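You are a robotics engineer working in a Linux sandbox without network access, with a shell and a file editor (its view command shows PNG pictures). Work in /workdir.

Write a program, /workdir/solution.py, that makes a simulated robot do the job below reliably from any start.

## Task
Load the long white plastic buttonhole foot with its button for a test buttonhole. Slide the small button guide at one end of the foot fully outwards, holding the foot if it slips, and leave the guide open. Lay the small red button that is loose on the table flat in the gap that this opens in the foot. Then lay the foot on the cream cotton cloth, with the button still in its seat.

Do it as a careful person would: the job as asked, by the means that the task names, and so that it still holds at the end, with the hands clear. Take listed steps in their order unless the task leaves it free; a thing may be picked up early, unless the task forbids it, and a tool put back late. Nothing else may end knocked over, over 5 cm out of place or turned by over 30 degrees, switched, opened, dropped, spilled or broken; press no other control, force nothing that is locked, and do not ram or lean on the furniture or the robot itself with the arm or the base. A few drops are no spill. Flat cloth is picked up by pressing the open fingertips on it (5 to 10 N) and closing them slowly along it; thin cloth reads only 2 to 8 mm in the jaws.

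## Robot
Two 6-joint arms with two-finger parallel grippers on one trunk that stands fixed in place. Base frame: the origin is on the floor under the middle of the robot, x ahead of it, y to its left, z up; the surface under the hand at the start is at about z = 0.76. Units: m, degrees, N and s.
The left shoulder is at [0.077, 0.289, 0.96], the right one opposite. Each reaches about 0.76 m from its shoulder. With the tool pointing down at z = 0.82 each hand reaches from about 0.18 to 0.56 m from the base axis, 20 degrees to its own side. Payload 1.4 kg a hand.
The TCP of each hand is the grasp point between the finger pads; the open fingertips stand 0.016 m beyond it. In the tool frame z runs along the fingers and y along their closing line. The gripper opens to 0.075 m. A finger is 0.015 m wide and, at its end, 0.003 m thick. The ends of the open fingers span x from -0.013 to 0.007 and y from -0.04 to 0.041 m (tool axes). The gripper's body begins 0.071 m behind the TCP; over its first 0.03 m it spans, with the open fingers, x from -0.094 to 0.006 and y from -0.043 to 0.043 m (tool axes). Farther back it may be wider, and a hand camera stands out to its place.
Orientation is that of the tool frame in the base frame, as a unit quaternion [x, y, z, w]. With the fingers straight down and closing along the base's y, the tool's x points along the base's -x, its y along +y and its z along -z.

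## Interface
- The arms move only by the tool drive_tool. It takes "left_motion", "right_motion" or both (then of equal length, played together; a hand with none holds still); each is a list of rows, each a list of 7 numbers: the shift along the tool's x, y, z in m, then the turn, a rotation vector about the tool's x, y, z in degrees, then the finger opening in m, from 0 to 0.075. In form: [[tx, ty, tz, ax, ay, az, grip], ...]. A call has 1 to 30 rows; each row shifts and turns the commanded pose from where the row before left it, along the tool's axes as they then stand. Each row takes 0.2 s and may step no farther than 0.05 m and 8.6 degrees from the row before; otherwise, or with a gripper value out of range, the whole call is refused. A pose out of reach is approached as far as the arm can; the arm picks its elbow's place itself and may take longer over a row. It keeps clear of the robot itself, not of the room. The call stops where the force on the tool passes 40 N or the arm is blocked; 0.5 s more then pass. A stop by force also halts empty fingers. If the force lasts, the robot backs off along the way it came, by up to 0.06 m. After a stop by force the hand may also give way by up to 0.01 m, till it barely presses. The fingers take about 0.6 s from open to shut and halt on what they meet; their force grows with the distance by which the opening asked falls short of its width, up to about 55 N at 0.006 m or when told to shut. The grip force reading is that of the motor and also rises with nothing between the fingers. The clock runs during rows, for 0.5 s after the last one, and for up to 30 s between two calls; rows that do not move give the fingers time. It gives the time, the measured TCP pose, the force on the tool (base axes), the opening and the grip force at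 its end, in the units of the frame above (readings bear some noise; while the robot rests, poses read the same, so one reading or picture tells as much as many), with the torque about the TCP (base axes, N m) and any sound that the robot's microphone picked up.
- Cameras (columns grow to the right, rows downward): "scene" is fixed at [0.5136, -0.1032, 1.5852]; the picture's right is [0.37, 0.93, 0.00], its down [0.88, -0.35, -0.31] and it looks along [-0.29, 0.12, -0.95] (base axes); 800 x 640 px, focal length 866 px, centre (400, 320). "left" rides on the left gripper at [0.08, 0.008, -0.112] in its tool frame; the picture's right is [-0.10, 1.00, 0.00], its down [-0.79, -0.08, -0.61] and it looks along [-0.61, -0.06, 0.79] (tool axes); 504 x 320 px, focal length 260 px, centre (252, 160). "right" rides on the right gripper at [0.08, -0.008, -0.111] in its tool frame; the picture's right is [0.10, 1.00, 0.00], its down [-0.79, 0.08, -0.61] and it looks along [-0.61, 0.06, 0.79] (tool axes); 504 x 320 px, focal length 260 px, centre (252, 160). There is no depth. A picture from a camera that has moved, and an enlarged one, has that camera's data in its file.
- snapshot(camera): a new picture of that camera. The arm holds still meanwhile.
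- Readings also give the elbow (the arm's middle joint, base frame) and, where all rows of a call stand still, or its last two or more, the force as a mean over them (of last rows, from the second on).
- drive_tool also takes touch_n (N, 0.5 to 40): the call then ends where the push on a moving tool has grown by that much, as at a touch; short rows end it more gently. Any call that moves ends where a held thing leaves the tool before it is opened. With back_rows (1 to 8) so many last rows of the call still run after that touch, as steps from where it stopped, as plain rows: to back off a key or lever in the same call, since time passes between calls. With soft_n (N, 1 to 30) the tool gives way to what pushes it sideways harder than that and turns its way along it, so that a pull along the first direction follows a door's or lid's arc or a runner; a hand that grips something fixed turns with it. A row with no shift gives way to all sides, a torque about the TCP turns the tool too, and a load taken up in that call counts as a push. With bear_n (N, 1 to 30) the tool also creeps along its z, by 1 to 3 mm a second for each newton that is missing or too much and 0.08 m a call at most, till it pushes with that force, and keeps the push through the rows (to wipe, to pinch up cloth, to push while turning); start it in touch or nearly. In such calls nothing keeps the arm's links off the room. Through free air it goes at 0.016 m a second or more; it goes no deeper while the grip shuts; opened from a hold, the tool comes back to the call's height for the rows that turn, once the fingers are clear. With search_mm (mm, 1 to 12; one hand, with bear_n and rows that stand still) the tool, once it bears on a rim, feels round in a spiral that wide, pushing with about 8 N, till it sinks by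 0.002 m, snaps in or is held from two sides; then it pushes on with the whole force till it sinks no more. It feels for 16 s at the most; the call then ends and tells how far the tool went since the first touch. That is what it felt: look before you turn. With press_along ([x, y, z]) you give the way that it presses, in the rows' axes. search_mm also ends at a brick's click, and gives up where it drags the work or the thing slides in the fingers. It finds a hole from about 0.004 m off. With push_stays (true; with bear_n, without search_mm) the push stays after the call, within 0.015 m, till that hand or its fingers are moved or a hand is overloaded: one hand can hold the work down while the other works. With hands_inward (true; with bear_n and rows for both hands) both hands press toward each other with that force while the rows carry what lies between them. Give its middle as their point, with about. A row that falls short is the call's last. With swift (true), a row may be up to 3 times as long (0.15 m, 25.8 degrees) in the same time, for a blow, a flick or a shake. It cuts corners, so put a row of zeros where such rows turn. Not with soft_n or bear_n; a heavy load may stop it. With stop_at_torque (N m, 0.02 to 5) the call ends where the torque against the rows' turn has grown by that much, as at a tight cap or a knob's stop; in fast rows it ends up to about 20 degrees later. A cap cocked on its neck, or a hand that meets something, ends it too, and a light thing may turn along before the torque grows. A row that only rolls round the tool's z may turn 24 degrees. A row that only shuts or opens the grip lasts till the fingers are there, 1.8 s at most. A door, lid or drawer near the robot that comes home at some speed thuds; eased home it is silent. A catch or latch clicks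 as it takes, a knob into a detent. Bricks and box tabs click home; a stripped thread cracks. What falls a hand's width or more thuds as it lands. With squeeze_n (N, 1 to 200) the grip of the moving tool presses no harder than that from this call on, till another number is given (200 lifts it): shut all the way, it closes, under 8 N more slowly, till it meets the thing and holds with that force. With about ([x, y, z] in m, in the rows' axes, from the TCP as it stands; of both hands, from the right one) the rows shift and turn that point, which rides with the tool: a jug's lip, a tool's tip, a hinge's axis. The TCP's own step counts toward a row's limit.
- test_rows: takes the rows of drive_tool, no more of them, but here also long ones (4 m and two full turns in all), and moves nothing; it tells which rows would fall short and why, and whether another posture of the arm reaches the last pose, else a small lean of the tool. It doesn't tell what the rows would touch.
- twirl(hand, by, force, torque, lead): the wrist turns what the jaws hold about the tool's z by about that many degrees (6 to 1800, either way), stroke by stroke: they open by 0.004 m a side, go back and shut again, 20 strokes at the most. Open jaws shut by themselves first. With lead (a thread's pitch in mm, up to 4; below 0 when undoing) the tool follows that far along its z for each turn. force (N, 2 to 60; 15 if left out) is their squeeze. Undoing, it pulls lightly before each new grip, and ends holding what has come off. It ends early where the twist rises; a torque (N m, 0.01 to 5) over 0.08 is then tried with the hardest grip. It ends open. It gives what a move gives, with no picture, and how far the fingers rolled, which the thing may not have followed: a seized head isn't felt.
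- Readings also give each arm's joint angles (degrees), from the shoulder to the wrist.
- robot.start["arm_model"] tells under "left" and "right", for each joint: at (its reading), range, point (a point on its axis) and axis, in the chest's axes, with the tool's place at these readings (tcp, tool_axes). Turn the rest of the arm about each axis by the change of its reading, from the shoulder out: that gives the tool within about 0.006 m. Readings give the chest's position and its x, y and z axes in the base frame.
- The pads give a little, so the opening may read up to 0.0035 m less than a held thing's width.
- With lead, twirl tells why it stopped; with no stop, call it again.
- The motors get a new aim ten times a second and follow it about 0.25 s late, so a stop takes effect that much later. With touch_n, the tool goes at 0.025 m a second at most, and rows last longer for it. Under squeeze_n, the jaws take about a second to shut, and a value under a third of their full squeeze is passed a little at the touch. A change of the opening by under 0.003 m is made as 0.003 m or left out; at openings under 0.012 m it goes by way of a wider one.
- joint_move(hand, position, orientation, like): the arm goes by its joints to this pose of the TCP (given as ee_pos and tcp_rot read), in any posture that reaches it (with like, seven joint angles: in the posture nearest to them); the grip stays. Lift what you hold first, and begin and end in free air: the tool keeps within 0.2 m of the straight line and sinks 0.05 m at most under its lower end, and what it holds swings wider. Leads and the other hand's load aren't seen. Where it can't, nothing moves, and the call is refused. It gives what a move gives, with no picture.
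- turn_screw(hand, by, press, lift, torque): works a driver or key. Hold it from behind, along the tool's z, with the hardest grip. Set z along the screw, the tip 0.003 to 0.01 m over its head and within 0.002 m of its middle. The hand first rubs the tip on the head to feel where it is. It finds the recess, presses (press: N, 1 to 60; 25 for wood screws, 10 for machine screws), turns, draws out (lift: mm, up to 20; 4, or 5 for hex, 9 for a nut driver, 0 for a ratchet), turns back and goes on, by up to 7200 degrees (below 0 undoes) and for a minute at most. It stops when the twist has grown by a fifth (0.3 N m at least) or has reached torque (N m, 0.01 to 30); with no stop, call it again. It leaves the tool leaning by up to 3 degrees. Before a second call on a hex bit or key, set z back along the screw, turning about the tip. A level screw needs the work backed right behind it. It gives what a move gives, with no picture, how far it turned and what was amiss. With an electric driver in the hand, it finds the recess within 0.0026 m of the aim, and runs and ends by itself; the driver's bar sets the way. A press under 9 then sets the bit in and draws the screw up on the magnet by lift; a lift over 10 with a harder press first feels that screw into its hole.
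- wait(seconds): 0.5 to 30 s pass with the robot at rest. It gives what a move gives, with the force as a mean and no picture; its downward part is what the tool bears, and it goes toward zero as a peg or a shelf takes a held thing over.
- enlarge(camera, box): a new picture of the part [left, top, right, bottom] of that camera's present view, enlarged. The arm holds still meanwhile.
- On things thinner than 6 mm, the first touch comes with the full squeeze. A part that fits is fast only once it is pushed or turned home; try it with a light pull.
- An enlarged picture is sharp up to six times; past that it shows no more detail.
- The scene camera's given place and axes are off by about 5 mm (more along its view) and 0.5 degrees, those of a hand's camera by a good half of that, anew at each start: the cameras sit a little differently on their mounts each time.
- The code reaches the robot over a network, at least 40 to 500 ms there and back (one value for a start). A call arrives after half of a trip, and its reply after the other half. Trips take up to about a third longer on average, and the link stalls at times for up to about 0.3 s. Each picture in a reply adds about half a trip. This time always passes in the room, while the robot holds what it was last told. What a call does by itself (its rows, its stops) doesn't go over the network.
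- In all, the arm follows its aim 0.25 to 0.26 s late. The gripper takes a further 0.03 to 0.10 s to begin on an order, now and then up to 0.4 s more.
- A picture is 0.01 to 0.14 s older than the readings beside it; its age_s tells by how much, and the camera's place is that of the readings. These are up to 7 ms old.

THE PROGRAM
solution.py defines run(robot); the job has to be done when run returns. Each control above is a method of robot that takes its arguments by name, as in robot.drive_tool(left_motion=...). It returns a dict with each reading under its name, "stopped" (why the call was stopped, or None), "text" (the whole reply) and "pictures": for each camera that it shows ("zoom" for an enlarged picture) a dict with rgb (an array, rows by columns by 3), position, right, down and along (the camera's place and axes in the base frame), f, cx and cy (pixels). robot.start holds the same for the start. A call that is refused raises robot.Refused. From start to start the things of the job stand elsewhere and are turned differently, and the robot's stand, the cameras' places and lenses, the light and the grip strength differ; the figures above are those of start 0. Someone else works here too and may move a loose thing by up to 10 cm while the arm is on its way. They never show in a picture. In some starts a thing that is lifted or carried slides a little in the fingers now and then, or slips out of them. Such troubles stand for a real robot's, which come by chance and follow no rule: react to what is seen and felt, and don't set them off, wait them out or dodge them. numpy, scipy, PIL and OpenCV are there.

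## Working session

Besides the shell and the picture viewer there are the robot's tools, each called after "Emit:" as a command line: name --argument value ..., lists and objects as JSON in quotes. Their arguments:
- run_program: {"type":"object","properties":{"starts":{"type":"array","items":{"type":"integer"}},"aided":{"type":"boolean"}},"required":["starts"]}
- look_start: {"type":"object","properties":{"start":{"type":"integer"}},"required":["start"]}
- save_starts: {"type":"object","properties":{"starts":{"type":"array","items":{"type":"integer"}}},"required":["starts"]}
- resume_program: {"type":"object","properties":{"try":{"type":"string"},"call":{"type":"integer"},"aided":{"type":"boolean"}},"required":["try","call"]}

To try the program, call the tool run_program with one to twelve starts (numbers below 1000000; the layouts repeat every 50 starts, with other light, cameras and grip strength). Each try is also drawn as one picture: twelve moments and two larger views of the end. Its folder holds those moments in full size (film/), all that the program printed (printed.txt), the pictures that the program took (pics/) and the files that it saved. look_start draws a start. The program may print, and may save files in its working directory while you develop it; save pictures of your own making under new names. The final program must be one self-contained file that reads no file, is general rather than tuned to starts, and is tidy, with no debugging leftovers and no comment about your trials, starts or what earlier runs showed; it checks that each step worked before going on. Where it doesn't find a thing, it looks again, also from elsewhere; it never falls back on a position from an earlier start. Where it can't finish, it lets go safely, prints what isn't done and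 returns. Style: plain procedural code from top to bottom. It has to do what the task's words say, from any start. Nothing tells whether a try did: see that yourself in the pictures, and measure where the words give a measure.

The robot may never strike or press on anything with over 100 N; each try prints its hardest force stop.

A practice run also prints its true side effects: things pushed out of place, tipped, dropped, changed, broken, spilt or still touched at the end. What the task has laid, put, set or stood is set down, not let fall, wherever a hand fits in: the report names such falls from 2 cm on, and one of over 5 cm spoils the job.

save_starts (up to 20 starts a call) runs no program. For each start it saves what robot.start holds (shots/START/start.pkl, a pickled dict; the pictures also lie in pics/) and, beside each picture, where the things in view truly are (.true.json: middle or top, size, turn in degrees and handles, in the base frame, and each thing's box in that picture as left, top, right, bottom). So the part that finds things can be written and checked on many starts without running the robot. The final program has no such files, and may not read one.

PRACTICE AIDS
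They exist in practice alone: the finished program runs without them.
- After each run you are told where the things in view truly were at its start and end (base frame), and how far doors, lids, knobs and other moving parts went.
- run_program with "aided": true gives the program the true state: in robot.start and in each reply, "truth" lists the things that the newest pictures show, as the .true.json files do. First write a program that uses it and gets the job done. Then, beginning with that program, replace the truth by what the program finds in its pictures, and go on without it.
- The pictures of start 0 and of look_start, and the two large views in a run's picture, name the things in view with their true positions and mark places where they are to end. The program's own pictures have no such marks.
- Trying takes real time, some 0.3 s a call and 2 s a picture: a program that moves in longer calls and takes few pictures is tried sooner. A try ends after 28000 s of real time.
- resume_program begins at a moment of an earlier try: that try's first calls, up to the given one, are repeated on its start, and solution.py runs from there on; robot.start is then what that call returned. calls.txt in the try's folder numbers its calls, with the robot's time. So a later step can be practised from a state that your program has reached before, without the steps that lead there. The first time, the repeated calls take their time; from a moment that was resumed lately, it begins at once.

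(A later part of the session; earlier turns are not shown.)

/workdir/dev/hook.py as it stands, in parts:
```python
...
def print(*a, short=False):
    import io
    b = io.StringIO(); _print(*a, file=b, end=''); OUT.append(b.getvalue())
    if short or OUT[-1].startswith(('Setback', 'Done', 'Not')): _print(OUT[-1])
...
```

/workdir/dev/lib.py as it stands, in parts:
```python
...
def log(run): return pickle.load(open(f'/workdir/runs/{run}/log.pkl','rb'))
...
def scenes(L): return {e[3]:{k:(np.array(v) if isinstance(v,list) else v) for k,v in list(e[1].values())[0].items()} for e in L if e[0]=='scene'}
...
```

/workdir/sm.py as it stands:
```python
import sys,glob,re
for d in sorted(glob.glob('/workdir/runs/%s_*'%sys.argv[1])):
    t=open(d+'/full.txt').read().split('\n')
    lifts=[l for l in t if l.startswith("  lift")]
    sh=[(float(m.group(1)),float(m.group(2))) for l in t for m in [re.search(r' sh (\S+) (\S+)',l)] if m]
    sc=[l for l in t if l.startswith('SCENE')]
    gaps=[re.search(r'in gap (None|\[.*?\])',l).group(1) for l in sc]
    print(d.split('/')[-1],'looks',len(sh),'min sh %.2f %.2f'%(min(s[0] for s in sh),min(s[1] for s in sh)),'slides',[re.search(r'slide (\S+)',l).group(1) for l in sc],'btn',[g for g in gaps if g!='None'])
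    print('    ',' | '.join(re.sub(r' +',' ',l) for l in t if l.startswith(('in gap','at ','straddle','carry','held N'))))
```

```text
truly, at the start (base frame, m): button guide plate middle [0.354, -0.072, 0.763], slid to 0.012 (shut 0.012, open 0.028); small button middle [0.399, 0.06, 0.761], turned -147.0 degrees; button seat top [0.36, -0.08, 0.763], turned -142.0 degrees; white buttonhole foot middle [0.321, -0.028, 0.764], turned -142.0 degrees; cotton sample piece middle [0.52, -0.018, 0.76], its own corners [[0.441, 0.047, 0.761], [0.447, -0.081, 0.76], [0.594, -0.08, 0.761], [0.588, 0.047, 0.76]], 100% lying open; buttonhole foot carriage middle [0.303, -0.009, 0.762], slid to -0.0 (shut 0.0, open 0.034); small button middle [0.46, -0.122, 0.761], turned -27.0 degrees; zigzag presser foot middle [0.514, -0.215, 0.763], turned -90.0 degrees; cloth offcut middle [0.489, 0.167, 0.761], its own corners [[0.448, 0.193, 0.76], [0.48, 0.13, 0.76], [0.529, 0.142, 0.76], [0.497, 0.205, 0.76]], 100% lying open; spare bobbin middle [0.525, -0.275, 0.766], turned -52.0 degrees; lint brush middle [0.449, 0.258, 0.763], turned -78.0 degrees; large button middle [0.565, -0.115, 0.761], turned -77.0 degrees; tailors chalk middle [0.569, 0.122, 0.763], turned -64.0 degrees; bobbin cover latch middle [0.619, -0.321, 0.847], slid to -0.0 (shut 0.0, open 0.003); accessory tray middle [0.621, -0.296, 0.812], slid to 0.0 (shut 0.0, open 0.1); small button middle [0.641, 0.165, 0.765], turned -11.0 degrees
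truly, at the end (base frame, m): button guide plate middle [0.56, -0.059, 0.764], slid to 0.028 (shut 0.012, open 0.028); small button middle [0.555, -0.057, 0.765], turned 30.0 degrees; button seat top [0.556, -0.056, 0.764], turned -132.0 degrees; white buttonhole foot middle [0.508, -0.011, 0.765], turned -132.0 degrees; cotton sample piece middle [0.519, -0.018, 0.76], its own corners [[0.441, 0.047, 0.761], [0.446, -0.081, 0.76], [0.593, -0.08, 0.761], [0.588, 0.048, 0.76]], 100% lying open; lint brush middle [0.449, 0.258, 0.763], turned -78.0 degrees; spare bobbin middle [0.525, -0.275, 0.766], turned -52.0 degrees; thimble middle [0.53, 0.265, 0.771], turned -90.0 degrees; creased cotton piece middle [0.528, 0.531, 0.773], its own corners [[0.423, 0.663, 0.774], [0.417, 0.42, 0.783], [0.617, 0.406, 0.774], [0.627, 0.649, 0.773]], 100% lying open; pressing board middle [0.525, 0.535, 0.766], turned -90.0 degrees; zigzag presser foot middle [0.514, -0.215, 0.763], turned -90.0 degrees; cloth offcut middle [0.489, 0.167, 0.761], its own corners [[0.448, 0.193, 0.76], [0.48, 0.13, 0.76], [0.529, 0.142, 0.76], [0.497, 0.205, 0.76]], 100% lying open; bobbin cover latch middle [0.619, -0.321, 0.847], slid to -0.0 (shut 0.0, open 0.003); small button middle [0.46, -0.122, 0.761], turned -27.0 degrees; accessory tray middle [0.621, -0.296, 0.812], slid to 0.0 (shut 0.0, open 0.1); sewing machine middle [0.642, -0.42, 0.937], turned -90.0 degrees
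truly, parts that move: button guide plate slides from 12 (shut) to 28 (open) mm: 12 at the start, 12 to 28 on the way, 28 at the end; buttonhole foot carriage slides from 0 (shut) to 34 (open) mm: -0 at the start, -0 to 0.1 on the way, 0 at the end; bobbin cover latch slides from 0 (shut) to 3 (open) mm: -0 at the start, -0 to -0 on the way, -0 at the end; accessory tray slides from 0 (shut) to 100 (open) mm: 0 at the start, 0 to 0 on the way, 0 at the end
Done.

start 315: the program ran to its end; ended at 199 s after 131 calls; force stops 0; side effects: none; picture: runs/024_start315/film.png
truly, at the start (base frame, m): button guide plate middle [0.414, 0.083, 0.763], slid to 0.012 (shut 0.012, open 0.028); small button middle [0.399, 0.151, 0.761], turned 63.0 degrees; button seat top [0.422, 0.09, 0.763], turned -44.0 degrees; white buttonhole foot middle [0.375, 0.044, 0.764], turned -44.0 degrees; cotton sample piece middle [0.52, 0.032, 0.76], its own corners [[0.441, 0.097, 0.761], [0.447, -0.031, 0.76], [0.594, -0.03, 0.761], [0.588, 0.097, 0.76]], 100% lying open; buttonhole foot carriage middle [0.359, 0.024, 0.762], slid to -0.0 (shut 0.0, open 0.034); lint brush middle [0.449, 0.308, 0.763], turned -78.0 degrees; cloth offcut middle [0.489, 0.217, 0.761], its own corners [[0.448, 0.243, 0.76], [0.48, 0.18, 0.76], [0.529, 0.192, 0.76], [0.497, 0.255, 0.76]], 100% lying open; small button middle [0.46, -0.072, 0.761], turned -27.0 degrees; thimble middle [0.53, 0.315, 0.771], turned -90.0 degrees; tailors chalk middle [0.569, 0.172, 0.763], turned -64.0 degrees; zigzag presser foot middle [0.514, -0.165, 0.763], turned -90.0 degrees; large button middle [0.565, -0.065, 0.761], turned -77.0 degrees; small button middle [0.641, 0.215, 0.765], turned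 -11.0 degrees; large button middle [0.644, 0.251, 0.765], turned -55.0 degrees; small button middle [0.661, 0.244, 0.765], turned -51.0 degrees
truly, at the end (base frame, m): button guide plate middle [0.56, 0.078, 0.764], slid to 0.0278 (shut 0.012, open 0.028); small button middle [0.557, 0.073, 0.765], turned 121.0 degrees; button seat top [0.556, 0.073, 0.764], turned -46.0 degrees; white buttonhole foot middle [0.508, 0.029, 0.765], turned -46.0 degrees; cotton sample piece middle [0.52, 0.032, 0.76], its own corners [[0.441, 0.096, 0.761], [0.447, -0.032, 0.76], [0.594, -0.03, 0.761], [0.588, 0.097, 0.76]], 100% lying open; lint brush middle [0.449, 0.308, 0.763], turned -78.0 degrees; thimble middle [0.53, 0.315, 0.771], turned -90.0 degrees; cloth offcut middle [0.489, 0.217, 0.761], its own corners [[0.448, 0.243, 0.76], [0.48, 0.18, 0.76], [0.529, 0.192, 0.76], [0.497, 0.255, 0.76]], 100% lying open; spare bobbin middle [0.525, -0.225, 0.766], turned -52.0 degrees; creased cotton piece middle [0.528, 0.581, 0.773], its own corners [[0.423, 0.713, 0.774], [0.417, 0.47, 0.783], [0.617, 0.456, 0.774], [0.627, 0.699, 0.773]], 100% lying open; pressing board middle [0.525, 0.585, 0.766], turned -90.0 degrees; bobbin cover middle [0.623, -0.301, 0.847], turned -90.0 degrees; zigzag presser foot middle [0.514, -0.165, 0.763], turned -90.0 degrees; sewing machine middle [0.642, -0.37, 0.937], turned -90.0 degrees; thread bobbin middle [0.624, -0.301, 0.84], turned -44.0 degrees; bobbin cover latch middle [0.619, -0.271, 0.847], slid to -0.0 (shut 0.0, open 0.003)
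truly, parts that move: button guide plate slides from 12 (shut) to 28 (open) mm: 12 at the start, 12 to 28 on the way, 27.8 at the end; buttonhole foot carriage slides from 0 (shut) to 34 (open) mm: -0 at the start, -0.1 to 0.1 on the way, -0 at the end; accessory tray slides from 0 (shut) to 100 (open) mm: 0 at the start, 0 to 0 on the way, 0 at the end; bobbin cover latch slides from 0 (shut) to 3 (open) mm: -0 at the start, -0 to -0 on the way, -0 at the end
Done.

start 316: the program ran to its end; ended at 307 s after 270 calls; force stops 0; side effects: none; picture: runs/024_start316/film.png
truly, at the start (base frame, m): button guide plate middle [0.308, -0.119, 0.763], slid to 0.012 (shut 0.012, open 0.028); small button middle [0.364, 0.029, 0.761], turned -144.0 degrees; button seat top [0.312, -0.129, 0.763], turned -154.0 degrees; white buttonhole foot middle [0.285, -0.069, 0.764], turned -154.0 degrees; cotton sample piece middle [0.47, -0.068, 0.76], its own corners [[0.391, -0.003, 0.761], [0.397, -0.131, 0.76], [0.544, -0.13, 0.761], [0.538, -0.003, 0.76]], 100% lying open; buttonhole foot carriage middle [0.272, -0.047, 0.762], slid to -0.0 (shut 0.0, open 0.034); small button middle [0.41, -0.172, 0.761], turned -27.0 degrees; zigzag presser foot middle [0.464, -0.265, 0.763], turned -90.0 degrees; spare bobbin middle [0.475, -0.325, 0.766], turned -52.0 degrees; cloth offcut middle [0.439, 0.118, 0.761], its own corners [[0.398, 0.143, 0.76], [0.43, 0.08, 0.76], [0.479, 0.092, 0.76], [0.447, 0.155, 0.76]], 100% lying open; large button middle [0.515, -0.165, 0.761], turned -77.0 degrees; lint brush middle [0.399, 0.208, 0.763], turned -78.0 degrees; bobbin cover latch middle [0.569, -0.371, 0.847], slid to -0.0 (shut 0.0, open 0.003);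 accessory tray middle [0.571, -0.346, 0.812], slid to 0.0 (shut 0.0, open 0.1); bobbin cover middle [0.573, -0.401, 0.847], turned -90.0 degrees; tailors chalk middle [0.519, 0.072, 0.763], turned -64.0 degrees
truly, at the end (base frame, m): button guide plate middle [0.425, -0.101, 0.764], slid to 0.028 (shut 0.012, open 0.028); small button middle [0.426, -0.098, 0.765], turned -151.0 degrees; button seat top [0.428, -0.096, 0.764], turned 132.0 degrees; white buttonhole foot middle [0.478, -0.054, 0.765], turned 132.0 degrees; cotton sample piece middle [0.468, -0.066, 0.76], its own corners [[0.392, 0.001, 0.761], [0.394, -0.127, 0.76], [0.541, -0.13, 0.761], [0.539, -0.002, 0.76]], 100% lying open; spare bobbin middle [0.475, -0.325, 0.766], turned -52.0 degrees; lint brush middle [0.399, 0.208, 0.763], turned -78.0 degrees; creased cotton piece middle [0.478, 0.481, 0.773], its own corners [[0.373, 0.613, 0.774], [0.367, 0.37, 0.783], [0.567, 0.356, 0.774], [0.577, 0.599, 0.773]], 100% lying open; pressing board middle [0.475, 0.485, 0.766], turned -90.0 degrees; zigzag presser foot middle [0.464, -0.265, 0.763], turned -90.0 degrees; small button middle [0.41, -0.172, 0.761], turned -27.0 degrees; bobbin cover latch middle [0.569, -0.371, 0.847], slid to -0.0 (shut 0.0, open 0.003); thimble middle [0.48, 0.215, 0.771], turned -90.0 degrees; bobbin cover middle [0.573, -0.401, 0.847], turned -90.0 degrees; thread bobbin middle [0.574, -0.401, 0.84], turned -44.0 degrees; accessory tray middle [0.571, -0.346, 0.812], slid to 0.0 (shut 0.0, open 0.1)
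truly, parts that move: button guide plate slides from 12 (shut) to 28 (open) mm: 12 at the start, 12 to 28 on the way, 28 at the end; buttonhole foot carriage slides from 0 (shut) to 34 (open) mm: -0 at the start, -0.1 to 0.1 on the way, 0 at the end; bobbin cover latch slides from 0 (shut) to 3 (open) mm: -0 at the start, -0 to -0 on the way, -0 at the end; accessory tray slides from 0 (shut) to 100 (open) mm: 0 at the start, 0 to 0 on the way, 0 at the end; presser foot lever turns from 0 (shut) to 55 (open) degrees: 0.8 at the start, 0.8 to 0.8 on the way, 0.8 at the end
Setback: the button does not get into its seat
Done.

start 317: the program ran to its end; ended at 209 s after 173 calls; force stops 0; side effects: none; picture: runs/024_start317/film.png
truly, at the start (base frame, m): button guide plate middle [0.416, 0.007, 0.763], slid to 0.012 (shut 0.012, open 0.028); small button middle [0.422, 0.049, 0.761], turned -5.0 degrees; button seat top [0.42, 0.016, 0.763], turned -20.0 degrees; white buttonhole foot middle [0.395, -0.045, 0.764], turned -20.0 degrees; cotton sample piece middle [0.57, -0.018, 0.76], its own corners [[0.491, 0.047, 0.761], [0.497, -0.081, 0.76], [0.644, -0.08, 0.761], [0.638, 0.047, 0.76]], 100% lying open; buttonhole foot carriage middle [0.388, -0.069, 0.762], slid to -0.0 (shut 0.0, open 0.034); small button middle [0.51, -0.122, 0.761], turned -27.0 degrees; zigzag presser foot middle [0.564, -0.215, 0.763], turned -90.0 degrees; spare bobbin middle [0.575, -0.275, 0.766], turned -52.0 degrees; large button middle [0.615, -0.115, 0.761], turned -77.0 degrees; lint brush middle [0.499, 0.258, 0.763], turned -78.0 degrees; cloth offcut middle [0.539, 0.167, 0.761], its own corners [[0.498, 0.193, 0.76], [0.53, 0.13, 0.76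], [0.579, 0.142, 0.76], [0.547, 0.205, 0.76]], 100% lying open; bobbin cover latch middle [0.669, -0.321, 0.847], slid to -0.0 (shut 0.0, open 0.003); accessory tray middle [0.671, -0.296, 0.812], slid to 0.0 (shut 0.0, open 0.1); bobbin cover middle [0.673, -0.351, 0.847], turned -90.0 degrees; thimble middle [0.58, 0.265, 0.771], turned -90.0 degrees
truly, at the end (base frame, m): button guide plate middle [0.608, 0.028, 0.764], slid to 0.0276 (shut 0.012, open 0.028); small button middle [0.604, 0.023, 0.765], turned -37.0 degrees; button seat top [0.605, 0.024, 0.764], turned -51.0 degrees; white buttonhole foot middle [0.553, -0.016, 0.765], turned -51.0 degrees; cotton sample piece middle [0.57, -0.018, 0.76], its own corners [[0.492, 0.046, 0.761], [0.498, -0.081, 0.76], [0.645, -0.079, 0.761], [0.639, 0.048, 0.76]], 100% lying open; lint brush middle [0.499, 0.258, 0.763], turned -78.0 degrees; spare bobbin middle [0.575, -0.275, 0.766], turned -52.0 degrees; thimble middle [0.58, 0.265, 0.771], turned -90.0 degrees; zigzag presser foot middle [0.564, -0.215, 0.763], turned -90.0 degrees; cloth offcut middle [0.539, 0.167, 0.761], its own corners [[0.498, 0.193, 0.76], [0.53, 0.13, 0.76], [0.579, 0.142, 0.76], [0.547, 0.205, 0.76]], 100% lying open; small button middle [0.51, -0.122, 0.761], turned -27.0 degrees; accessory tray middle [0.671, -0.296, 0.812], slid to 0.0 (shut 0.0, open 0.1); sewing machine middle [0.692, -0.42, 0.937], turned -90.0 degrees
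truly, parts that move: button guide plate slides from 12 (shut) to 28 (open) mm: 12 at the start, 12 to 28 on the way, 27.6 at the end; buttonhole foot carriage slides from 0 (shut) to 34 (open) mm: -0 at the start, -0 to 0.1 on the way, -0 at the end; bobbin cover latch slides from 0 (shut) to 3 (open) mm: -0 at the start, -0 to -0 on the way, -0 at the end; accessory tray slides from 0 (shut) to 100 (open) mm: 0 at the start, 0 to 0 on the way, 0 at the end
Done.

start 321: the program ran to its end; ended at 222 s after 160 calls; force stops 0; side effects: none; picture: runs/024_start321/film.png
truly, at the start (base frame, m): button guide plate middle [0.373, -0.004, 0.763], slid to 0.012 (shut 0.012, open 0.028); small button middle [0.314, 0.064, 0.761], turned -72.0 degrees; button seat top [0.383, -0.008, 0.763], turned -109.0 degrees; white buttonhole foot middle [0.322, 0.016, 0.764], turned -109.0 degrees; cotton sample piece middle [0.47, -0.018, 0.76], its own corners [[0.391, 0.047, 0.761], [0.397, -0.081, 0.76], [0.544, -0.08, 0.761], [0.538, 0.047, 0.76]], 100% lying open; buttonhole foot carriage middle [0.297, 0.023, 0.762], slid to -0.0 (shut 0.0, open 0.034); small button middle [0.41, -0.122, 0.761], turned -27.0 degrees; cloth offcut middle [0.439, 0.168, 0.761], its own corners [[0.398, 0.193, 0.76], [0.43, 0.13, 0.76], [0.479, 0.142, 0.76], [0.447, 0.205, 0.76]], 100% lying open; lint brush middle [0.399, 0.258, 0.763], turned -78.0 degrees; zigzag presser foot middle [0.464, -0.215, 0.763], turned -90.0 degrees; tailors chalk middle [0.519, 0.122, 0.763], turned -64.0 degrees; large button middle [0.515, -0.115, 0.761], turned -77.0 degrees; thimble middle [0.48, 0.265, 0.771], turned -90.0 degrees; spare bobbin middle [0.475, -0.275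, 0.766], turned -52.0 degrees; start and stop key middle [0.537, -0.325, 0.946], slid to -0.0 (shut 0.0, open 0.003); small button middle [0.591, 0.165, 0.765], turned -11.0 degrees
truly, at the end (base frame, m): button guide plate middle [0.504, -0.052, 0.764], slid to 0.028 (shut 0.012, open 0.028); small button middle [0.501, -0.05, 0.765], turned -162.0 degrees; button seat top [0.499, -0.049, 0.764], turned -126.0 degrees; white buttonhole foot middle [0.447, -0.009, 0.765], turned -126.0 degrees; cotton sample piece middle [0.468, -0.019, 0.76], its own corners [[0.39, 0.046, 0.761], [0.395, -0.081, 0.76], [0.542, -0.08, 0.761], [0.537, 0.047, 0.76]], 100% lying open; lint brush middle [0.399, 0.258, 0.763], turned -78.0 degrees; spare bobbin middle [0.475, -0.275, 0.766], turned -52.0 degrees; thimble middle [0.48, 0.265, 0.771], turned -90.0 degrees; creased cotton piece middle [0.478, 0.531, 0.773], its own corners [[0.373, 0.663, 0.774], [0.367, 0.42, 0.783], [0.567, 0.406, 0.774], [0.577, 0.649, 0.773]], 100% lying open; pressing board middle [0.475, 0.535, 0.766], turned -90.0 degrees; zigzag presser foot middle [0.464, -0.215, 0.763], turned -90.0 degrees; bobbin cover latch middle [0.569, -0.321, 0.847], slid to -0.0 (shut 0.0, open 0.003); bobbin cover middle [0.573, -0.351, 0.847], turned -90.0 degrees; thread bobbin middle [0.574, -0.351, 0.84], turned -44.0 degrees; cloth offcut middle [0.439, 0.168, 0.761], its own corners [[0.398, 0.193, 0.76], [0.43, 0.13, 0.76], [0.479, 0.142, 0.76], [0.447, 0.205, 0.76]], 100% lying open; accessory tray middle [0.571, -0.296, 0.812], slid to 0.0 (shut 0.0, open 0.1)
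truly, parts that move: button guide plate slides from 12 (shut) to 28 (open) mm: 12 at the start, 12 to 28 on the way, 28 at the end; buttonhole foot carriage slides from 0 (shut) to 34 (open) mm: -0 at the start, -0.1 to -0 on the way, -0 at the end; start and stop key slides from 0 (shut) to 3 (open) mm: -0 at the start, -0 to -0 on the way, -0 at the end; bobbin cover latch slides from 0 (shut) to 3 (open) mm: -0 at the start, -0 to -0 on the way, -0 at the end; accessory tray slides from 0 (shut) to 100 (open) mm: 0 at the start, 0 to 0 on the way, 0 at the end
Done.

start 322: the program ran to its end; ended at 184 s after 149 calls; force stops 0; side effects: none; picture: runs/024_start322/film.png
truly, at the start (base frame, m): button guide plate middle [0.429, -0.038, 0.764], slid to 0.012 (shut 0.012, open 0.028); small button middle [0.422, 0.099, 0.761], turned -12.0 degrees; button seat top [0.432, -0.048, 0.763], turned -154.0 degrees; white buttonhole foot middle [0.405, 0.012, 0.765], turned -154.0 degrees; cotton sample piece middle [0.52, -0.068, 0.76], its own corners [[0.441, -0.003, 0.761], [0.447, -0.131, 0.76], [0.594, -0.13, 0.761], [0.588, -0.003, 0.76]], 100% lying open; small button middle [0.46, -0.172, 0.761], turned -27.0 degrees; zigzag presser foot middle [0.514, -0.265, 0.763], turned -90.0 degrees; buttonhole foot carriage middle [0.392, 0.034, 0.762], slid to -0.0 (shut 0.0, open 0.034); large button middle [0.565, -0.165, 0.761], turned -77.0 degrees; spare bobbin middle [0.525, -0.325, 0.766], turned -52.0 degrees; lint brush middle [0.449, 0.208, 0.763], turned -78.0 degrees; cloth offcut middle [0.489, 0.117, 0.761], its own corners [[0.448, 0.143, 0.76], [0.48, 0.08, 0.76], [0.529, 0.092, 0.76], [0.497, 0.155, 0.76]],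 100% lying open; start and stop key middle [0.587, -0.375, 0.946], slid to -0.0 (shut 0.0, open 0.003); reverse key middle [0.587, -0.375, 0.972], slid to -0.0 (shut 0.0, open 0.003); thimble middle [0.53, 0.215, 0.771], turned -90.0 degrees; accessory tray middle [0.621, -0.346, 0.812], slid to 0.0 (shut 0.0, open 0.1)
truly, at the end (base frame, m): button guide plate middle [0.562, -0.092, 0.764], slid to 0.0279 (shut 0.012, open 0.028); small button middle [0.557, -0.089, 0.765], turned -25.0 degrees; button seat top [0.557, -0.089, 0.764], turned -124.0 degrees; white buttonhole foot middle [0.504, -0.051, 0.765], turned -124.0 degrees; cotton sample piece middle [0.519, -0.068, 0.76], its own corners [[0.441, -0.004, 0.761], [0.446, -0.131, 0.76], [0.593, -0.13, 0.761], [0.588, -0.003, 0.76]], 100% lying open; lint brush middle [0.449, 0.208, 0.763], turned -78.0 degrees; spare bobbin middle [0.525, -0.325, 0.766], turned -52.0 degrees; start and stop key middle [0.587, -0.375, 0.946], slid to -0.0 (shut 0.0, open 0.003); reverse key middle [0.587, -0.375, 0.972], slid to -0.0 (shut 0.0, open 0.003); creased cotton piece middle [0.528, 0.481, 0.773], its own corners [[0.423, 0.613, 0.774], [0.417, 0.37, 0.783], [0.617, 0.356, 0.774], [0.627, 0.599, 0.773]], 100% lying open; pressing board middle [0.525, 0.485, 0.766], turned -90.0 degrees; zigzag presser foot middle [0.514, -0.265, 0.763], turned -90.0 degrees; small button middle [0.46, -0.172, 0.761], turned -27.0 degrees; thimble middle [0.53, 0.215, 0.771], turned -90.0 degrees; bobbin cover latch middle [0.619, -0.371, 0.847], slid to -0.0 (shut 0.0, open 0.003); bobbin cover middle [0.623, -0.401, 0.847], turned -90.0 degrees
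truly, parts that move: button guide plate slides from 12 (shut) to 28 (open) mm: 12 at the start, 12 to 28 on the way, 27.9 at the end; buttonhole foot carriage slides from 0 (shut) to 34 (open) mm: -0 at the start, -0.1 to 0.1 on the way, 0 at the end; start and stop key slides from 0 (shut) to 3 (open) mm: -0 at the start, -0 to -0 on the way, -0 at the end; reverse key slides from 0 (shut) to 3 (open) mm: -0 at the start, -0 to -0 on the way, -0 at the end; accessory tray slides from 0 (shut) to 100 (open) mm: 0 at the start, 0 to 0 on the way, 0 at the end; bobbin cover latch slides from 0 (shut) to 3 (open) mm: -0 at the start, -0 to -0 on the way, -0 at the end
Done.

start 323: the program ran to its end; ended at 204 s after 153 calls; force stops 0; side effects: none; picture: runs/024_start323/film.png
truly, at the start (base frame, m): button guide plate middle [0.297, 0.051, 0.763], slid to 0.012 (shut 0.012, open 0.028); small button middle [0.382, 0.183, 0.761], turned -100.0 degrees; button seat top [0.288, 0.045, 0.763], turned 129.0 degrees; white buttonhole foot middle [0.34, 0.085, 0.764], turned 129.0 degrees; cotton sample piece middle [0.52, 0.032, 0.76], its own corners [[0.441, 0.097, 0.761], [0.447, -0.031, 0.76], [0.594, -0.03, 0.761], [0.588, 0.097, 0.76]], 100% lying open; buttonhole foot carriage middle [0.359, 0.102, 0.762], slid to -0.0 (shut 0.0, open 0.034); small button middle [0.46, -0.072, 0.761], turned -27.0 degrees; cloth offcut middle [0.489, 0.217, 0.761], its own corners [[0.448, 0.243, 0.76], [0.48, 0.18, 0.76], [0.529, 0.192, 0.76], [0.497, 0.255, 0.76]], 100% lying open; lint brush middle [0.449, 0.308, 0.763], turned -78.0 degrees; zigzag presser foot middle [0.514, -0.165, 0.763], turned -90.0 degrees; large button middle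 [0.565, -0.065, 0.761], turned -77.0 degrees; tailors chalk middle [0.569, 0.172, 0.763], turned -64.0 degrees; thimble middle [0.53, 0.315, 0.771], turned -90.0 degrees; spare bobbin middle [0.525, -0.225, 0.766], turned -52.0 degrees; large button middle [0.644, 0.251, 0.765], turned -55.0 degrees; accessory tray middle [0.621, -0.246, 0.812], slid to 0.0 (shut 0.0, open 0.1)
truly, at the end (base frame, m): button guide plate middle [0.566, 0.002, 0.764], slid to 0.028 (shut 0.012, open 0.028); small button middle [0.562, 0.004, 0.765], turned 68.0 degrees; button seat top [0.561, 0.005, 0.764], turned -126.0 degrees; white buttonhole foot middle [0.509, 0.045, 0.765], turned -126.0 degrees; cotton sample piece middle [0.518, 0.033, 0.76], its own corners [[0.44, 0.098, 0.761], [0.446, -0.03, 0.76], [0.593, -0.029, 0.761], [0.587, 0.098, 0.76]], 100% lying open; lint brush middle [0.449, 0.308, 0.763], turned -78.0 degrees; cloth offcut middle [0.489, 0.217, 0.761], its own corners [[0.448, 0.243, 0.76], [0.48, 0.18, 0.76], [0.529, 0.192, 0.76], [0.497, 0.255, 0.76]], 100% lying open; start and stop key middle [0.587, -0.275, 0.946], slid to -0.0 (shut 0.0, open 0.003); spare bobbin middle [0.525, -0.225, 0.766], turned -52.0 degrees; creased cotton piece middle [0.528, 0.581, 0.773], its own corners [[0.423, 0.713, 0.774], [0.417, 0.47, 0.783], [0.617, 0.456, 0.774], [0.627, 0.699, 0.773]], 100% lying open; pressing board middle [0.525, 0.585, 0.766], turned -90.0 degrees; sewing machine middle [0.642, -0.37, 0.937], turned -90.0 degrees; zigzag presser foot middle [0.514, -0.165, 0.763], turned -90.0 degrees; bobbin cover latch middle [0.619, -0.271, 0.847], slid to -0.0 (shut 0.0, open 0.003); accessory tray middle [0.621, -0.246, 0.812], slid to 0.0 (shut 0.0,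 open 0.1); tailors chalk middle [0.569, 0.172, 0.763], turned -64.0 degrees
truly, parts that move: button guide plate slides from 12 (shut) to 28 (open) mm: 12 at the start, 12 to 28 on the way, 28 at the end; buttonhole foot carriage slides from 0 (shut) to 34 (open) mm: -0 at the start, -0.1 to 0.1 on the way, -0 at the end; accessory tray slides from 0 (shut) to 100 (open) mm: 0 at the start, 0 to 0 on the way, 0 at the end; bobbin cover latch slides from 0 (shut) to 3 (open) mm: -0 at the start, -0 to -0 on the way, -0 at the end; start and stop key slides from 0 (shut) to 3 (open) mm: -0 at the start, -0 to -0 on the way, -0 at the end
Setback: the foot is no longer where it was
Done.

start 324: the program ran to its end; ended at 406 s after 270 calls; force stops 0; side effects: none; picture: runs/024_start324/film.png
truly, at the start (base frame, m): button guide plate middle [0.43, 0.011, 0.764], slid to 0.012 (shut 0.012, open 0.028); small button middle [0.434, 0.085, 0.761], turned 155.0 degrees; button seat top [0.44, 0.007, 0.763], turned -109.0 degrees; white buttonhole foot middle [0.379, 0.031, 0.765], turned -109.0 degrees; cotton sample piece middle [0.52, -0.018, 0.76], its own corners [[0.441, 0.047, 0.761], [0.447, -0.081, 0.76], [0.594, -0.08, 0.761], [0.588, 0.047, 0.76]], 100% lying open; small button middle [0.46, -0.122, 0.761], turned -27.0 degrees; buttonhole foot carriage middle [0.354, 0.038, 0.762], slid to -0.0 (shut 0.0, open 0.034); lint brush middle [0.449, 0.258, 0.763], turned -78.0 degrees; cloth offcut middle [0.489, 0.167, 0.761], its own corners [[0.448, 0.193, 0.76], [0.48, 0.13, 0.76], [0.529, 0.142, 0.76], [0.497, 0.205, 0.76]], 100% lying open; zigzag presser foot middle [0.514, -0.215, 0.763], turned -90.0 degrees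; large button middle [0.565, -0.115, 0.761], turned -77.0 degrees; thimble middle [0.53, 0.265, 0.771], turned -90.0 degrees; spare bobbin middle [0.525, -0.275, 0.766], turned -52.0 degrees; reverse key middle [0.587, -0.325, 0.972], slid to -0.0 (shut 0.0, open 0.003); start and stop key middle [0.587, -0.325, 0.946], slid to -0.0 (shut 0.0, open 0.003); tailors chalk middle [0.569, 0.122, 0.763], turned -64.0 degrees
truly, at the end (base frame, m): button guide plate middle [0.554, 0.023, 0.764], slid to 0.0279 (shut 0.012, open 0.028); small button middle [0.551, 0.019, 0.765], turned -125.0 degrees; button seat top [0.551, 0.019, 0.764], turned -45.0 degrees; white buttonhole foot middle [0.504, -0.026, 0.765], turned -45.0 degrees; cotton sample piece middle [0.518, -0.019, 0.76], its own corners [[0.437, 0.041, 0.761], [0.449, -0.086, 0.76], [0.596, -0.078, 0.761], [0.584, 0.049, 0.76]], 100% lying open; lint brush middle [0.449, 0.258, 0.763], turned -78.0 degrees; thimble middle [0.53, 0.265, 0.771], turned -90.0 degrees; pressing board middle [0.525, 0.535, 0.766], turned -90.0 degrees; zigzag presser foot middle [0.514, -0.215, 0.763], turned -90.0 degrees; cloth offcut middle [0.489, 0.167, 0.761], its own corners [[0.448, 0.193, 0.76], [0.48, 0.13, 0.76], [0.529, 0.142, 0.76], [0.497, 0.205, 0.76]], 100% lying open; bobbin cover middle [0.623, -0.351, 0.847], turned -90.0 degrees; small button middle [0.46, -0.122, 0.761], turned -27.0 degrees; sewing machine middle [0.642, -0.42, 0.937], turned -90.0 degrees; accessory tray middle [0.621, -0.296, 0.812], slid to 0.0 (shut 0.0, open 0.1); tailors chalk middle [0.569, 0.122, 0.763], turned -64.0 degrees; large button middle [0.565, -0.115, 0.761], turned -77.0 degrees
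truly, parts that move: button guide plate slides from 12 (shut) to 28 (open) mm: 12 at the start, 12 to 28 on the way, 27.9 at the end; buttonhole foot carriage slides from 0 (shut) to 34 (open) mm: -0 at the start, -0 to -0 on the way, -0 at the end; reverse key slides from 0 (shut) to 3 (open) mm: -0 at the start, -0 to -0 on the way, -0 at the end; start and stop key slides from 0 (shut) to 3 (open) mm: -0 at the start, -0 to -0 on the way, -0 at the end; accessory tray slides from 0 (shut) to 100 (open) mm: 0 at the start, 0 to 0 on the way, 0 at the end
Done.

start 325: the program ran to its end; ended at 282 s after 164 calls; force stops 0; side effects: none; picture: runs/024_start325/film.png
truly, at the start (base frame, m): button guide plate middle [0.335, -0.052, 0.763], slid to 0.012 (shut 0.012, open 0.028); small button middle [0.395, 0.08, 0.761], turned -129.0 degrees; button seat top [0.326, -0.057, 0.763], turned 122.0 degrees; white buttonhole foot middle [0.382, -0.024, 0.764], turned 122.0 degrees; cotton sample piece middle [0.52, -0.018, 0.76], its own corners [[0.441, 0.047, 0.761], [0.447, -0.081, 0.76], [0.594, -0.08, 0.761], [0.588, 0.047, 0.76]], 100% lying open; cloth offcut middle [0.489, 0.167, 0.761], its own corners [[0.448, 0.193, 0.76], [0.48, 0.13, 0.76], [0.529, 0.142, 0.76], [0.497, 0.205, 0.76]], 100% lying open; lint brush middle [0.449, 0.258, 0.763], turned -78.0 degrees; buttonhole foot carriage middle [0.403, -0.008, 0.762], slid to -0.0 (shut 0.0, open 0.034); tailors chalk middle [0.569, 0.122, 0.763], turned -64.0 degrees; small button middle [0.46, -0.122, 0.761], turned -27.0 degrees; zigzag presser foot middle [0.514, -0.215, 0.763], turned -90.0 degrees; spare bobbin middle [0.525, -0.275, 0.766], turned -52.0 degrees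; small button middle [0.641, 0.165, 0.765], turned -11.0 degrees; large button middle [0.644, 0.201, 0.765], turned -55.0 degrees; large button middle [0.565, -0.115, 0.761], turned -77.0 degrees; small button middle [0.661, 0.194, 0.765], turned -51.0 degrees
truly, at the end (base frame, m): button guide plate middle [0.563, -0.049, 0.764], slid to 0.028 (shut 0.012, open 0.028); small button middle [0.559, -0.048, 0.765], turned 40.0 degrees; button seat top [0.558, -0.046, 0.764], turned -130.0 degrees; white buttonhole foot middle [0.509, -0.003, 0.765], turned -130.0 degrees; cotton sample piece middle [0.519, -0.016, 0.76], its own corners [[0.441, 0.049, 0.761], [0.446, -0.079, 0.76], [0.593, -0.078, 0.761], [0.588, 0.049, 0.76]], 100% lying open; lint brush middle [0.449, 0.258, 0.763], turned -78.0 degrees; spare bobbin middle [0.525, -0.275, 0.766], turned -52.0 degrees; thimble middle [0.53, 0.265, 0.771], turned -90.0 degrees; pressing board middle [0.525, 0.535, 0.766], turned -90.0 degrees; zigzag presser foot middle [0.514, -0.215, 0.763], turned -90.0 degrees; cloth offcut middle [0.489, 0.167, 0.761], its own corners [[0.448, 0.193, 0.76], [0.48, 0.13, 0.76], [0.529, 0.142, 0.76], [0.497, 0.205, 0.76]], 100% lying open; small button middle [0.46, -0.122, 0.761], turned -27.0 degrees; accessory tray middle [0.621, -0.296, 0.812], slid to 0.0 (shut 0.0, open 0.1); sewing machine middle [0.642, -0.42, 0.937], turned -90.0 degrees; tailors chalk middle [0.569, 0.122, 0.763], turned -64.0 degrees; large button middle [0.565, -0.115, 0.761], turned -77.0 degrees
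truly, parts that move: button guide plate slides from 12 (shut) to 28 (open) mm: 12 at the start, 12 to 28 on the way, 28 at the end; buttonhole foot carriage slides from 0 (shut) to 34 (open) mm: -0 at the start, -0.1 to 0.1 on the way, -0 at the end; accessory tray slides from 0 (shut) to 100 (open) mm: 0 at the start, 0 to 0 on the way, 0 at the end; presser foot lever turns from 0 (shut) to 55 (open) degrees: 0.8 at the start, 0.8 to 0.8 on the way, 0.8 at the end
Done.
```

```bash
cd /workdir; python3 sm.py 024 | cut -c1-420; grep -v "sank\|lift" runs/024_start316/full.txt | cut -c1-150 | sed -n 20,62p
```

```text
024_start308 looks 15 min sh 0.96 0.86 slides ['-0.4', '15.6', '15.5', '16.1'] btn ['[67.6 -0.3  3. ]', '[68.   0.4  3. ]']
     in gap [ 0.8 -0.4 1.3] | at button [-1.7 -0.3 -0. ] | at seat [ 1.3 -0.3 -0.4] | carry 0.0 0.026000000000000002 0 7 | straddle [ 0.6 -0.6 -0.1]
024_start309 looks 18 min sh 0.77 0.71 slides ['0.0', '16.0', '15.8', '16.1'] btn ['[67.5 -0.1  3. ]', '[67.5 -0.2  3. ]']
     in gap [ 0.6 -0.4 -2.5] | at button [ 0.7 -0.3 -0. ] | at seat [ 0.2 2.8 -3. ] | at seat [-0.4 0.1 -3.3] | carry 20.0 0.026000000000000002 3.141592653589793 15 | straddle [ 1.2 0.9 -2. ]
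024_start310 looks 18 min sh 0.72 0.61 slides ['0.1', '16.1', '16.1', '16.2'] btn ['[70.  -1.2  3. ]', '[70.2  0.7  3. ]']
     in gap [ 0.6 -1.6 -1.6] | at button [-1.2 0.1 0. ] | at seat [ 1.3 -1.4 -3.4] | carry 0.0 0.026000000000000002 3.141592653589793 15 | straddle [ 1.6 -1.4 -1.9]
024_start311 looks 15 min sh 0.73 0.38 slides ['0.1', '16.1', '16.1', '15.8'] btn ['[66.4 -1.9  3. ]', '[66.4 -1.5  3. ]']
     in gap [ 0.5 -0.4 -1.6] | at button [ 0.4 -0.8 -0. ] | at seat [ 0.2 -1.7 -1.9] | carry 0.0 -0.015 3.141592653589793 18 | straddle [-0.8 -0.5 -0.2]
024_start315 looks 16 min sh 0.90 0.47 slides ['-0.4', '15.7', '15.5', '15.4'] btn ['[66.  -1.5  3. ]', '[65.9 -0.8  3. ]']
     in gap [-0.4 0.2 -1. ] | at button [-0.9 0.1 -0. ] | at seat [ 0.1 -0.6 -1.6] | carry 0.0 -0.015 3.141592653589793 4 | straddle [-0.4 -1.2 -0.4]
024_start316 looks 34 min sh 0.61 0.64 slides ['-0.1', '15.9', '15.8', '15.8', '15.8'] btn ['[67.8 -1.6  3. ]', '[67.8 -0.5  3. ]']
     in gap [ 0.3 -0. -1. ] | at button [-0.2 0. 0. ] | at seat [ 0.2 -2.6 -2.4] | at seat [ 0. -2.5 -2.7] | at seat [ 1. -2.6 -3. ] | at seat [ 0.5 -2.8 -3.3] | at seat [ 0.3 -2.6 -2.7] | at button [-0.9 0.8 -0. ] | at seat [-0.3 -2.7 -3.7] | at seat [-0.2 -1.9 -3.4] | carry 0.0 0.026000000000000002 3.141592653589793 15 | straddle [ 0.2 0. -1.5]
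024_start317 looks 17 min sh 0.91 0.77 slides ['-0.0', '15.6', '15.6', '15.4'] btn ['[64.7 -0.8  3. ]', '[64.7 -0.7  3. ]']
     in gap [-0.4 -0.6 -1.1] | at button [-3. -1.2 -0. ] | at button [ 1.2 1.3 -0. ] | at seat [-1.2 -0.1 0.2] | carry 14.999999999999998 -0.035 0 4 | straddle [-0.9 0.9 -2.2]
024_start321 looks 20 min sh 0.78 0.26 slides ['-0.2', '15.8', '15.8', '15.7'] btn ['[67.5  0.   3. ]', '[67.7  0.8  3. ]']
     in gap [ 0.5 -0.5 -0.9] | at button [-1.8 1.3 -0. ] | at seat [ 1.1 -0.6 -1.2] | carry 0.0 0.026000000000000002 0 18 | straddle [ 0.8 -0.6 0. ]
024_start322 looks 17 min sh 0.86 0.79 slides ['-0.3', '15.8', '15.6', '15.2'] btn ['[65.1  0.1  3. ]', '[65.   0.4  3. ]']
     in gap [-0. 1.3 -1.2] | at button [-1.6 1. -0. ] | at seat [0.1 0.3 0.1] | carry 0.0 0.026000000000000002 3.141592653589793 18 | straddle [-0.6 -0.2 -0.9]
024_start323 looks 17 min sh 0.79 0.75 slides ['-0.4', '-0.3', '15.7', '15.7', '15.8'] btn ['[66.6  0.1  3. ]', '[66.7  0.3  3. ]']
     in gap [ 0.1 0.4 -0.2] | at button [-1.5 0.3 0. ] | at seat [-0.6 -0.4 -0.7] | carry 5.0 -0.035 0 18 | straddle [-0.8 -0.5 -0.2]
024_start324 looks 28 min sh 0.82 0.50 slides ['-0.2', '15.8', '15.7', '13.4', '15.8', '16.0'] btn ['[65.1 -0.   3. ]', '[65.   0.1  3. ]', '[65.1  0.2  3. ]', '[65.2 -0.2  3. ]']
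     in gap [ 0.6 -0.1 1.6] | at button [-3.4 1.4 -0. ] | at button [-0.6 0.7 -0. ] | at seat [-1. -0.4 -0.4] | carry 0.0 -0.035 3.141592653589793 18 | straddle [-0.6 0.6 -0.6] | carry 25.0 -0.035 0 8 | straddle [ 0.2 0.5 -0.6] | carry 5.0 -0.035 0 4 | straddle [-0.1 -0.1 -3.5]
024_start325 looks 19 min sh 0.90 0.71 slides ['-0.2', '15.8', '15.8', '15.7'] btn ['[67.2 -1.3  3. ]', '[67.5 -0.7  3. ]']
     in gap [ 0.2 0.5 -1.5] | at button [-1.7 1.6 -0. ] | at seat [ 0.2 -1.1 -1.5] | carry 0.0 -0.015 3.141592653589793 18 | straddle [-0. -0.3 -0.7]
held [-0.3  0.2 -0.2] 0.0142
  look 70 r tip in foot [61.5  0.5 11.9] moved [ 1.5 -4.4  2.2] slide 16.0 sh 0.92 0.95 skew [-1.8  1.8]
  look 74 r tip in foot [66.  -0.2 13.1] moved [ 0.9 -0.8  0.3] slide 16.0 sh 0.92 0.90 skew [-1.8  1.8]
  look 78 r tip in foot [67.2 -2.6  0.4] moved [ 0.7 -1.  -0.8] slide 16.0 sh 0.97 0.92 skew [-1.8  1.8]
held [-0.6  0.3 -0.2] 0.0142
at seat [ 0.2 -2.6 -2.4]
held [-0.5  0.2 -0.2] 0.0142
  look 86 r tip in foot [66.4  1.3 13.1] moved [ 0.4 -0.2  0.5] slide 16.0 sh 0.90 0.91 skew [-1.8  1.8]
  look 88 r tip in foot [67.  -0.2 13.2] moved [-0.3  0.2  0.2] slide 16.0 sh 0.92 0.95 skew [-1.8  1.8]
  look 92 r tip in foot [67.1 -2.5  0.1] moved [ 0.2 -0.8 -0.4] slide 16.0 sh 0.97 0.91 skew [-1.8  1.8]
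held [-0.5  0.3 -0.2] 0.0142
at seat [ 0.  -2.5 -2.7]
held [-0.4  0.2 -0.2] 0.0142
  look 101 r tip in foot [67.6  1.  15. ] moved [-0.2  0.2 -0.1] slide 16.0 sh 0.93 0.91 skew [-1.8  1.8]
  look 105 r tip in foot [68.1 -2.6 -0.2] moved [-0.4  0.3  0.4] slide 16.0 sh 0.97 0.90 skew [-1.8  1.8]
held [-0.6  0.2 -0.2] 0.0142
at seat [ 1.  -2.6 -3. ]
held [-0.4  0.2 -0.2] 0.0142
  look 111 r tip in foot [67.5  0.2 13.9] moved [-0.2  0.4  0.3] slide 16.0 sh 0.92 0.94 skew [-1.8  1.8]
  look 115 r tip in foot [67.5 -2.8 -0.5] moved [-0.1 -0.2 -0.4] slide 16.0 sh 0.97 0.88 skew [-1.8  1.8]
held [-0.6  0.3 -0.2] 0.0142
at seat [ 0.5 -2.8 -3.3]
held [-0.5  0.2 -0.2] 0.0142
  look 125 r tip in foot [66.   1.1 14.2] moved [ 1.  -1.1 -0.6] slide 16.0 sh 0.93 0.94 skew [-1.8  1.8]
  look 129 r tip in foot [67.3  0.4 13.9] moved [-0.1  0.6  0.4] slide 16.0 sh 0.92 0.90 skew [-1.8  1.8]
  look 132 r tip in foot [67.4 -2.6  0. ] moved [-0.3  0.  -0. ] slide 16.0 sh 0.97 0.89 skew [-1.8  1.8]
held [-0.6  0.3 -0.2] 0.0142
at seat [ 0.3 -2.6 -2.7]
Setback: the button does not get into its seat
SCENE foot [280.5 -63.  760. ] yaw -69.5 slide 15.8 shares 0.99 0.97 button [361.3  35.1 760. ] in gap None cloth [469. -66. 760.] 0 0.93
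  look 163 r tip in foot [14.2  2.9 58.1] moved [ 6.  -0.3 -0.8] slide 16.0 sh 0.69 0.95 skew [-1.8  1.9]
  look 165 r tip in foot [ 3.4  9.1 57.1] moved [-6.3  0.7  1.2] slide 16.0 sh 0.97 0.85 skew [-1.6  1.5]
at button [-0.9  0.8 -0. ]
  grip 177 0.0 gap 0.0144 [352.9  41.5 761.8] 197.6
  grip 178 0.0 gap 0.0144 [352.9  41.5 761.8] 199.0
  look 182 r tip in foot [68.  -4.8 18.3] moved [ 3.7  1.8 -2.1] slide 16.0 sh 0.87 0.66 skew [-1.6  1.5]
held [-1.2  0.2 -0. ] 0.0144
  look 187 r tip in foot [62.1 -0.6 10.6] moved [ 2.2 -4.7  2.1] slide 16.0 sh 0.95 0.94 skew [-1.6  1.5]
  look 194 r tip in foot [68.   0.5 14.4] moved [-0.6  0.9  0. ] slide 16.0 sh 0.92 0.95 skew [-1.6  1.5]
  look 197 r tip in foot [67.5 -2.7 -0.8] moved [ 0.4 -1.1  0.1] slide 16.0 sh 0.97 0.89 skew [-1.6  1.5]
held [-1.3  0.3 -0. ] 0.0144
at seat [-0.3 -2.7 -3.7]
held [-1.2  0.2 -0. ] 0.0144
```

View /workdir/runs/024_start324/film.png

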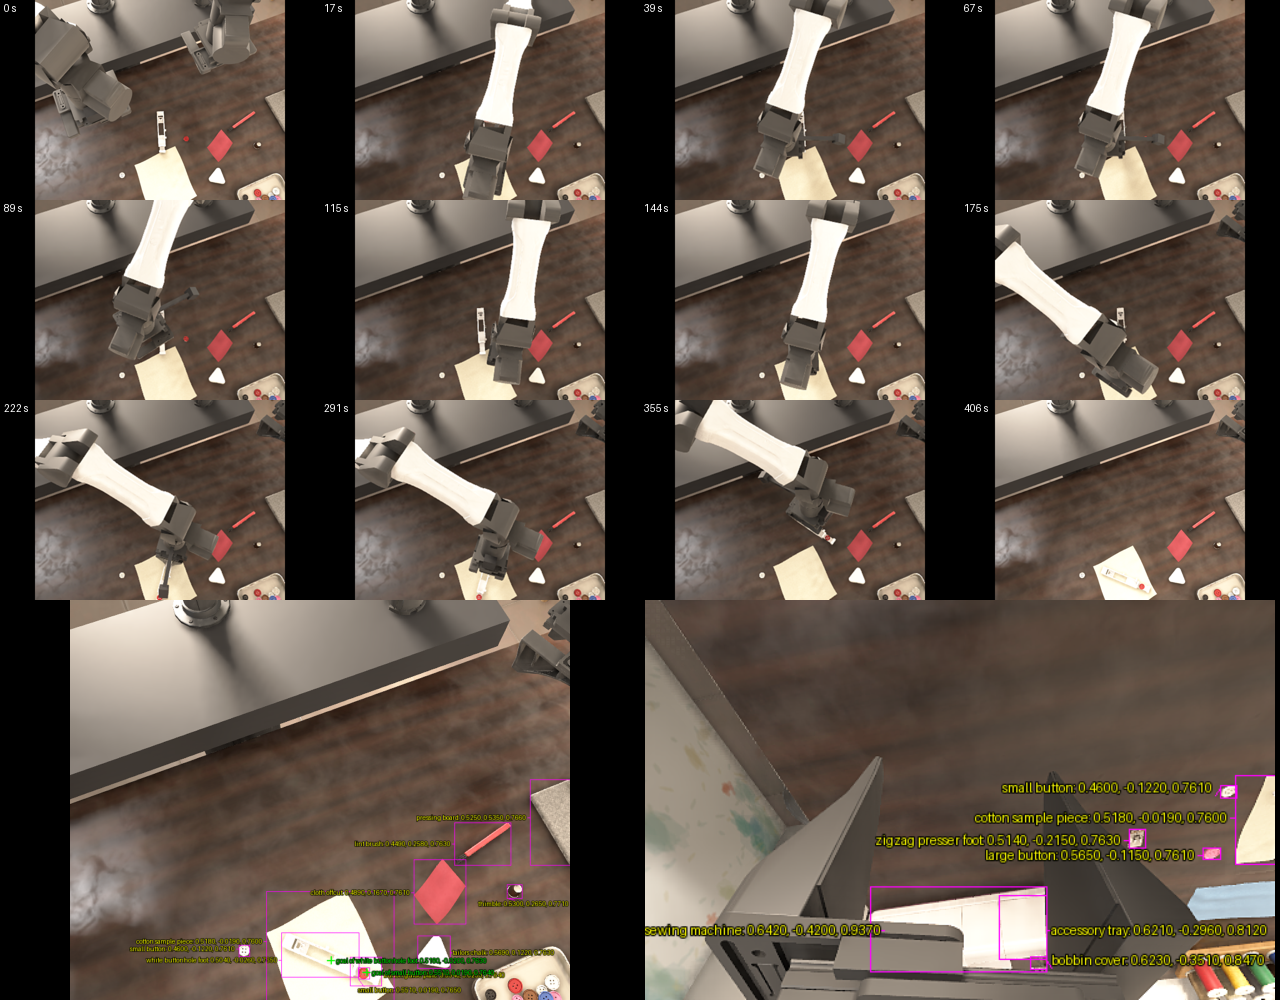

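```bash
cd /workdir; grep SCENE runs/024_start324/full.txt | cut -c1-170; cat > /tmp/q.py <<'EOF'
exec(open('/workdir/dev/lib.py').read())
L=log('024_start324'); sc=scenes(L); print(list(sc))
import os
print([f for f in sorted(os.listdir('runs/024_start324/pics')) if f.endswith('png') and ('scene' in f or 'zoom' in f)])
print([ (e[3],list(e[1])) for e in L if e[0]=='scene'])
EOF
python3 /tmp/q.py; grep -n "snapshot\|enlarge" runs/024_start324/calls.txt | sed -n 28,50p | tr '\n' ';'
```

```text
SCENE foot [379.1  26.  760. ] yaw -19.2 slide -0.2 shares 0.99 0.95 button [434.7  82.1 760. ] in gap None cloth [517. -21. 760.] 0 0.89
SCENE foot [369.3  30.  760. ] yaw -19.4 slide 15.8 shares 0.99 0.97 button [434.7  82.2 760. ] in gap None cloth [517. -21. 760.] 0 0.90
SCENE foot [369.  30. 760.] yaw -19.4 slide 15.7 shares 0.99 0.96 button None in gap [65.1 -0.   3. ] cloth [517. -21. 760.] 0 0.91
SCENE foot [502.4 -11.1 760. ] yaw -38.0 slide 13.4 shares 0.94 0.79 button None in gap [65.   0.1  3. ] cloth [517. -21. 760.] 0 0.88
SCENE foot [379.3  51.9 760. ] yaw 32.1 slide 15.8 shares 0.99 0.96 button None in gap [65.1  0.2  3. ] cloth [517. -21. 760.] 3 0.93
SCENE foot [505.9 -29.8 760. ] yaw 45.6 slide 16.0 shares 0.99 0.93 button None in gap [65.2 -0.2  3. ] cloth [517. -21. 760.] 3 0.88
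[5, 6, 7, 8, 52, 53, 54, 55, 119, 120, 121, 169, 170, 171, 226, 227, 228, 268, 269, 270]
['000_scene.png', '006_scene.png', '007_zoom.png', '008_zoom.png', '009_zoom.png', '015_zoom.png', '017_zoom.png', '065_scene.png', '066_zoom.png', '067_zoom.png', '068_zoom.png', '081_zoom.png', '086_zoom.png', '093_zoom.png', '098_zoom.png', '106_zoom.png', '128_zoom.png', '144_scene.png', '145_zoom.png', '146_zoom.png', '151_zoom.png', '153_zoom.png', '200_scene.png', '201_zoom.png', '202_zoom.png', '205_zoom.png', '206_zoom.png', '212_zoom.png', '213_zoom.png', '262_scene.png', '263_zoom.png', '264_zoom.png', '307_scene.png', '308_zoom.png', '309_zoom.png']
[(5, ['scene']), (6, ['zoom']), (7, ['zoom']), (8, ['zoom']), (52, ['scene']), (53, ['zoom']), (54, ['zoom']), (55, ['zoom']), (119, ['scene']), (120, ['zoom']), (121, ['zoom']), (169, ['scene']), (170, ['zoom']), (171, ['zoom']), (226, ['scene']), (227, ['zoom']), (228, ['zoom']), (268, ['scene']), (269, ['zoom']), (270, ['zoom'])]
96:96 136.6 s snapshot;101:101 141.7 s snapshot;104:104 145.4 s snapshot;105:105 145.9 s enlarge;119:119 165.4 s snapshot;120:120 168.0 s enlarge;121:121 168.9 s enlarge;125:125 177.5 s enlarge;127:127 179.7 s enlarge;130:130 183.2 s snapshot;132:132 187.4 s snapshot;135:135 193.1 s snapshot;140:140 198.2 s snapshot;142:142 199.9 s snapshot;146:146 204.8 s snapshot;150:150 211.3 s snapshot;152:152 216.2 s snapshot;156:156 221.8 s snapshot;165:165 233.7 s snapshot;169:169 242.8 s snapshot;170:170 245.6 s enlarge;171:171 246.6 s enlarge;173:173 251.8 s snapshot;
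```

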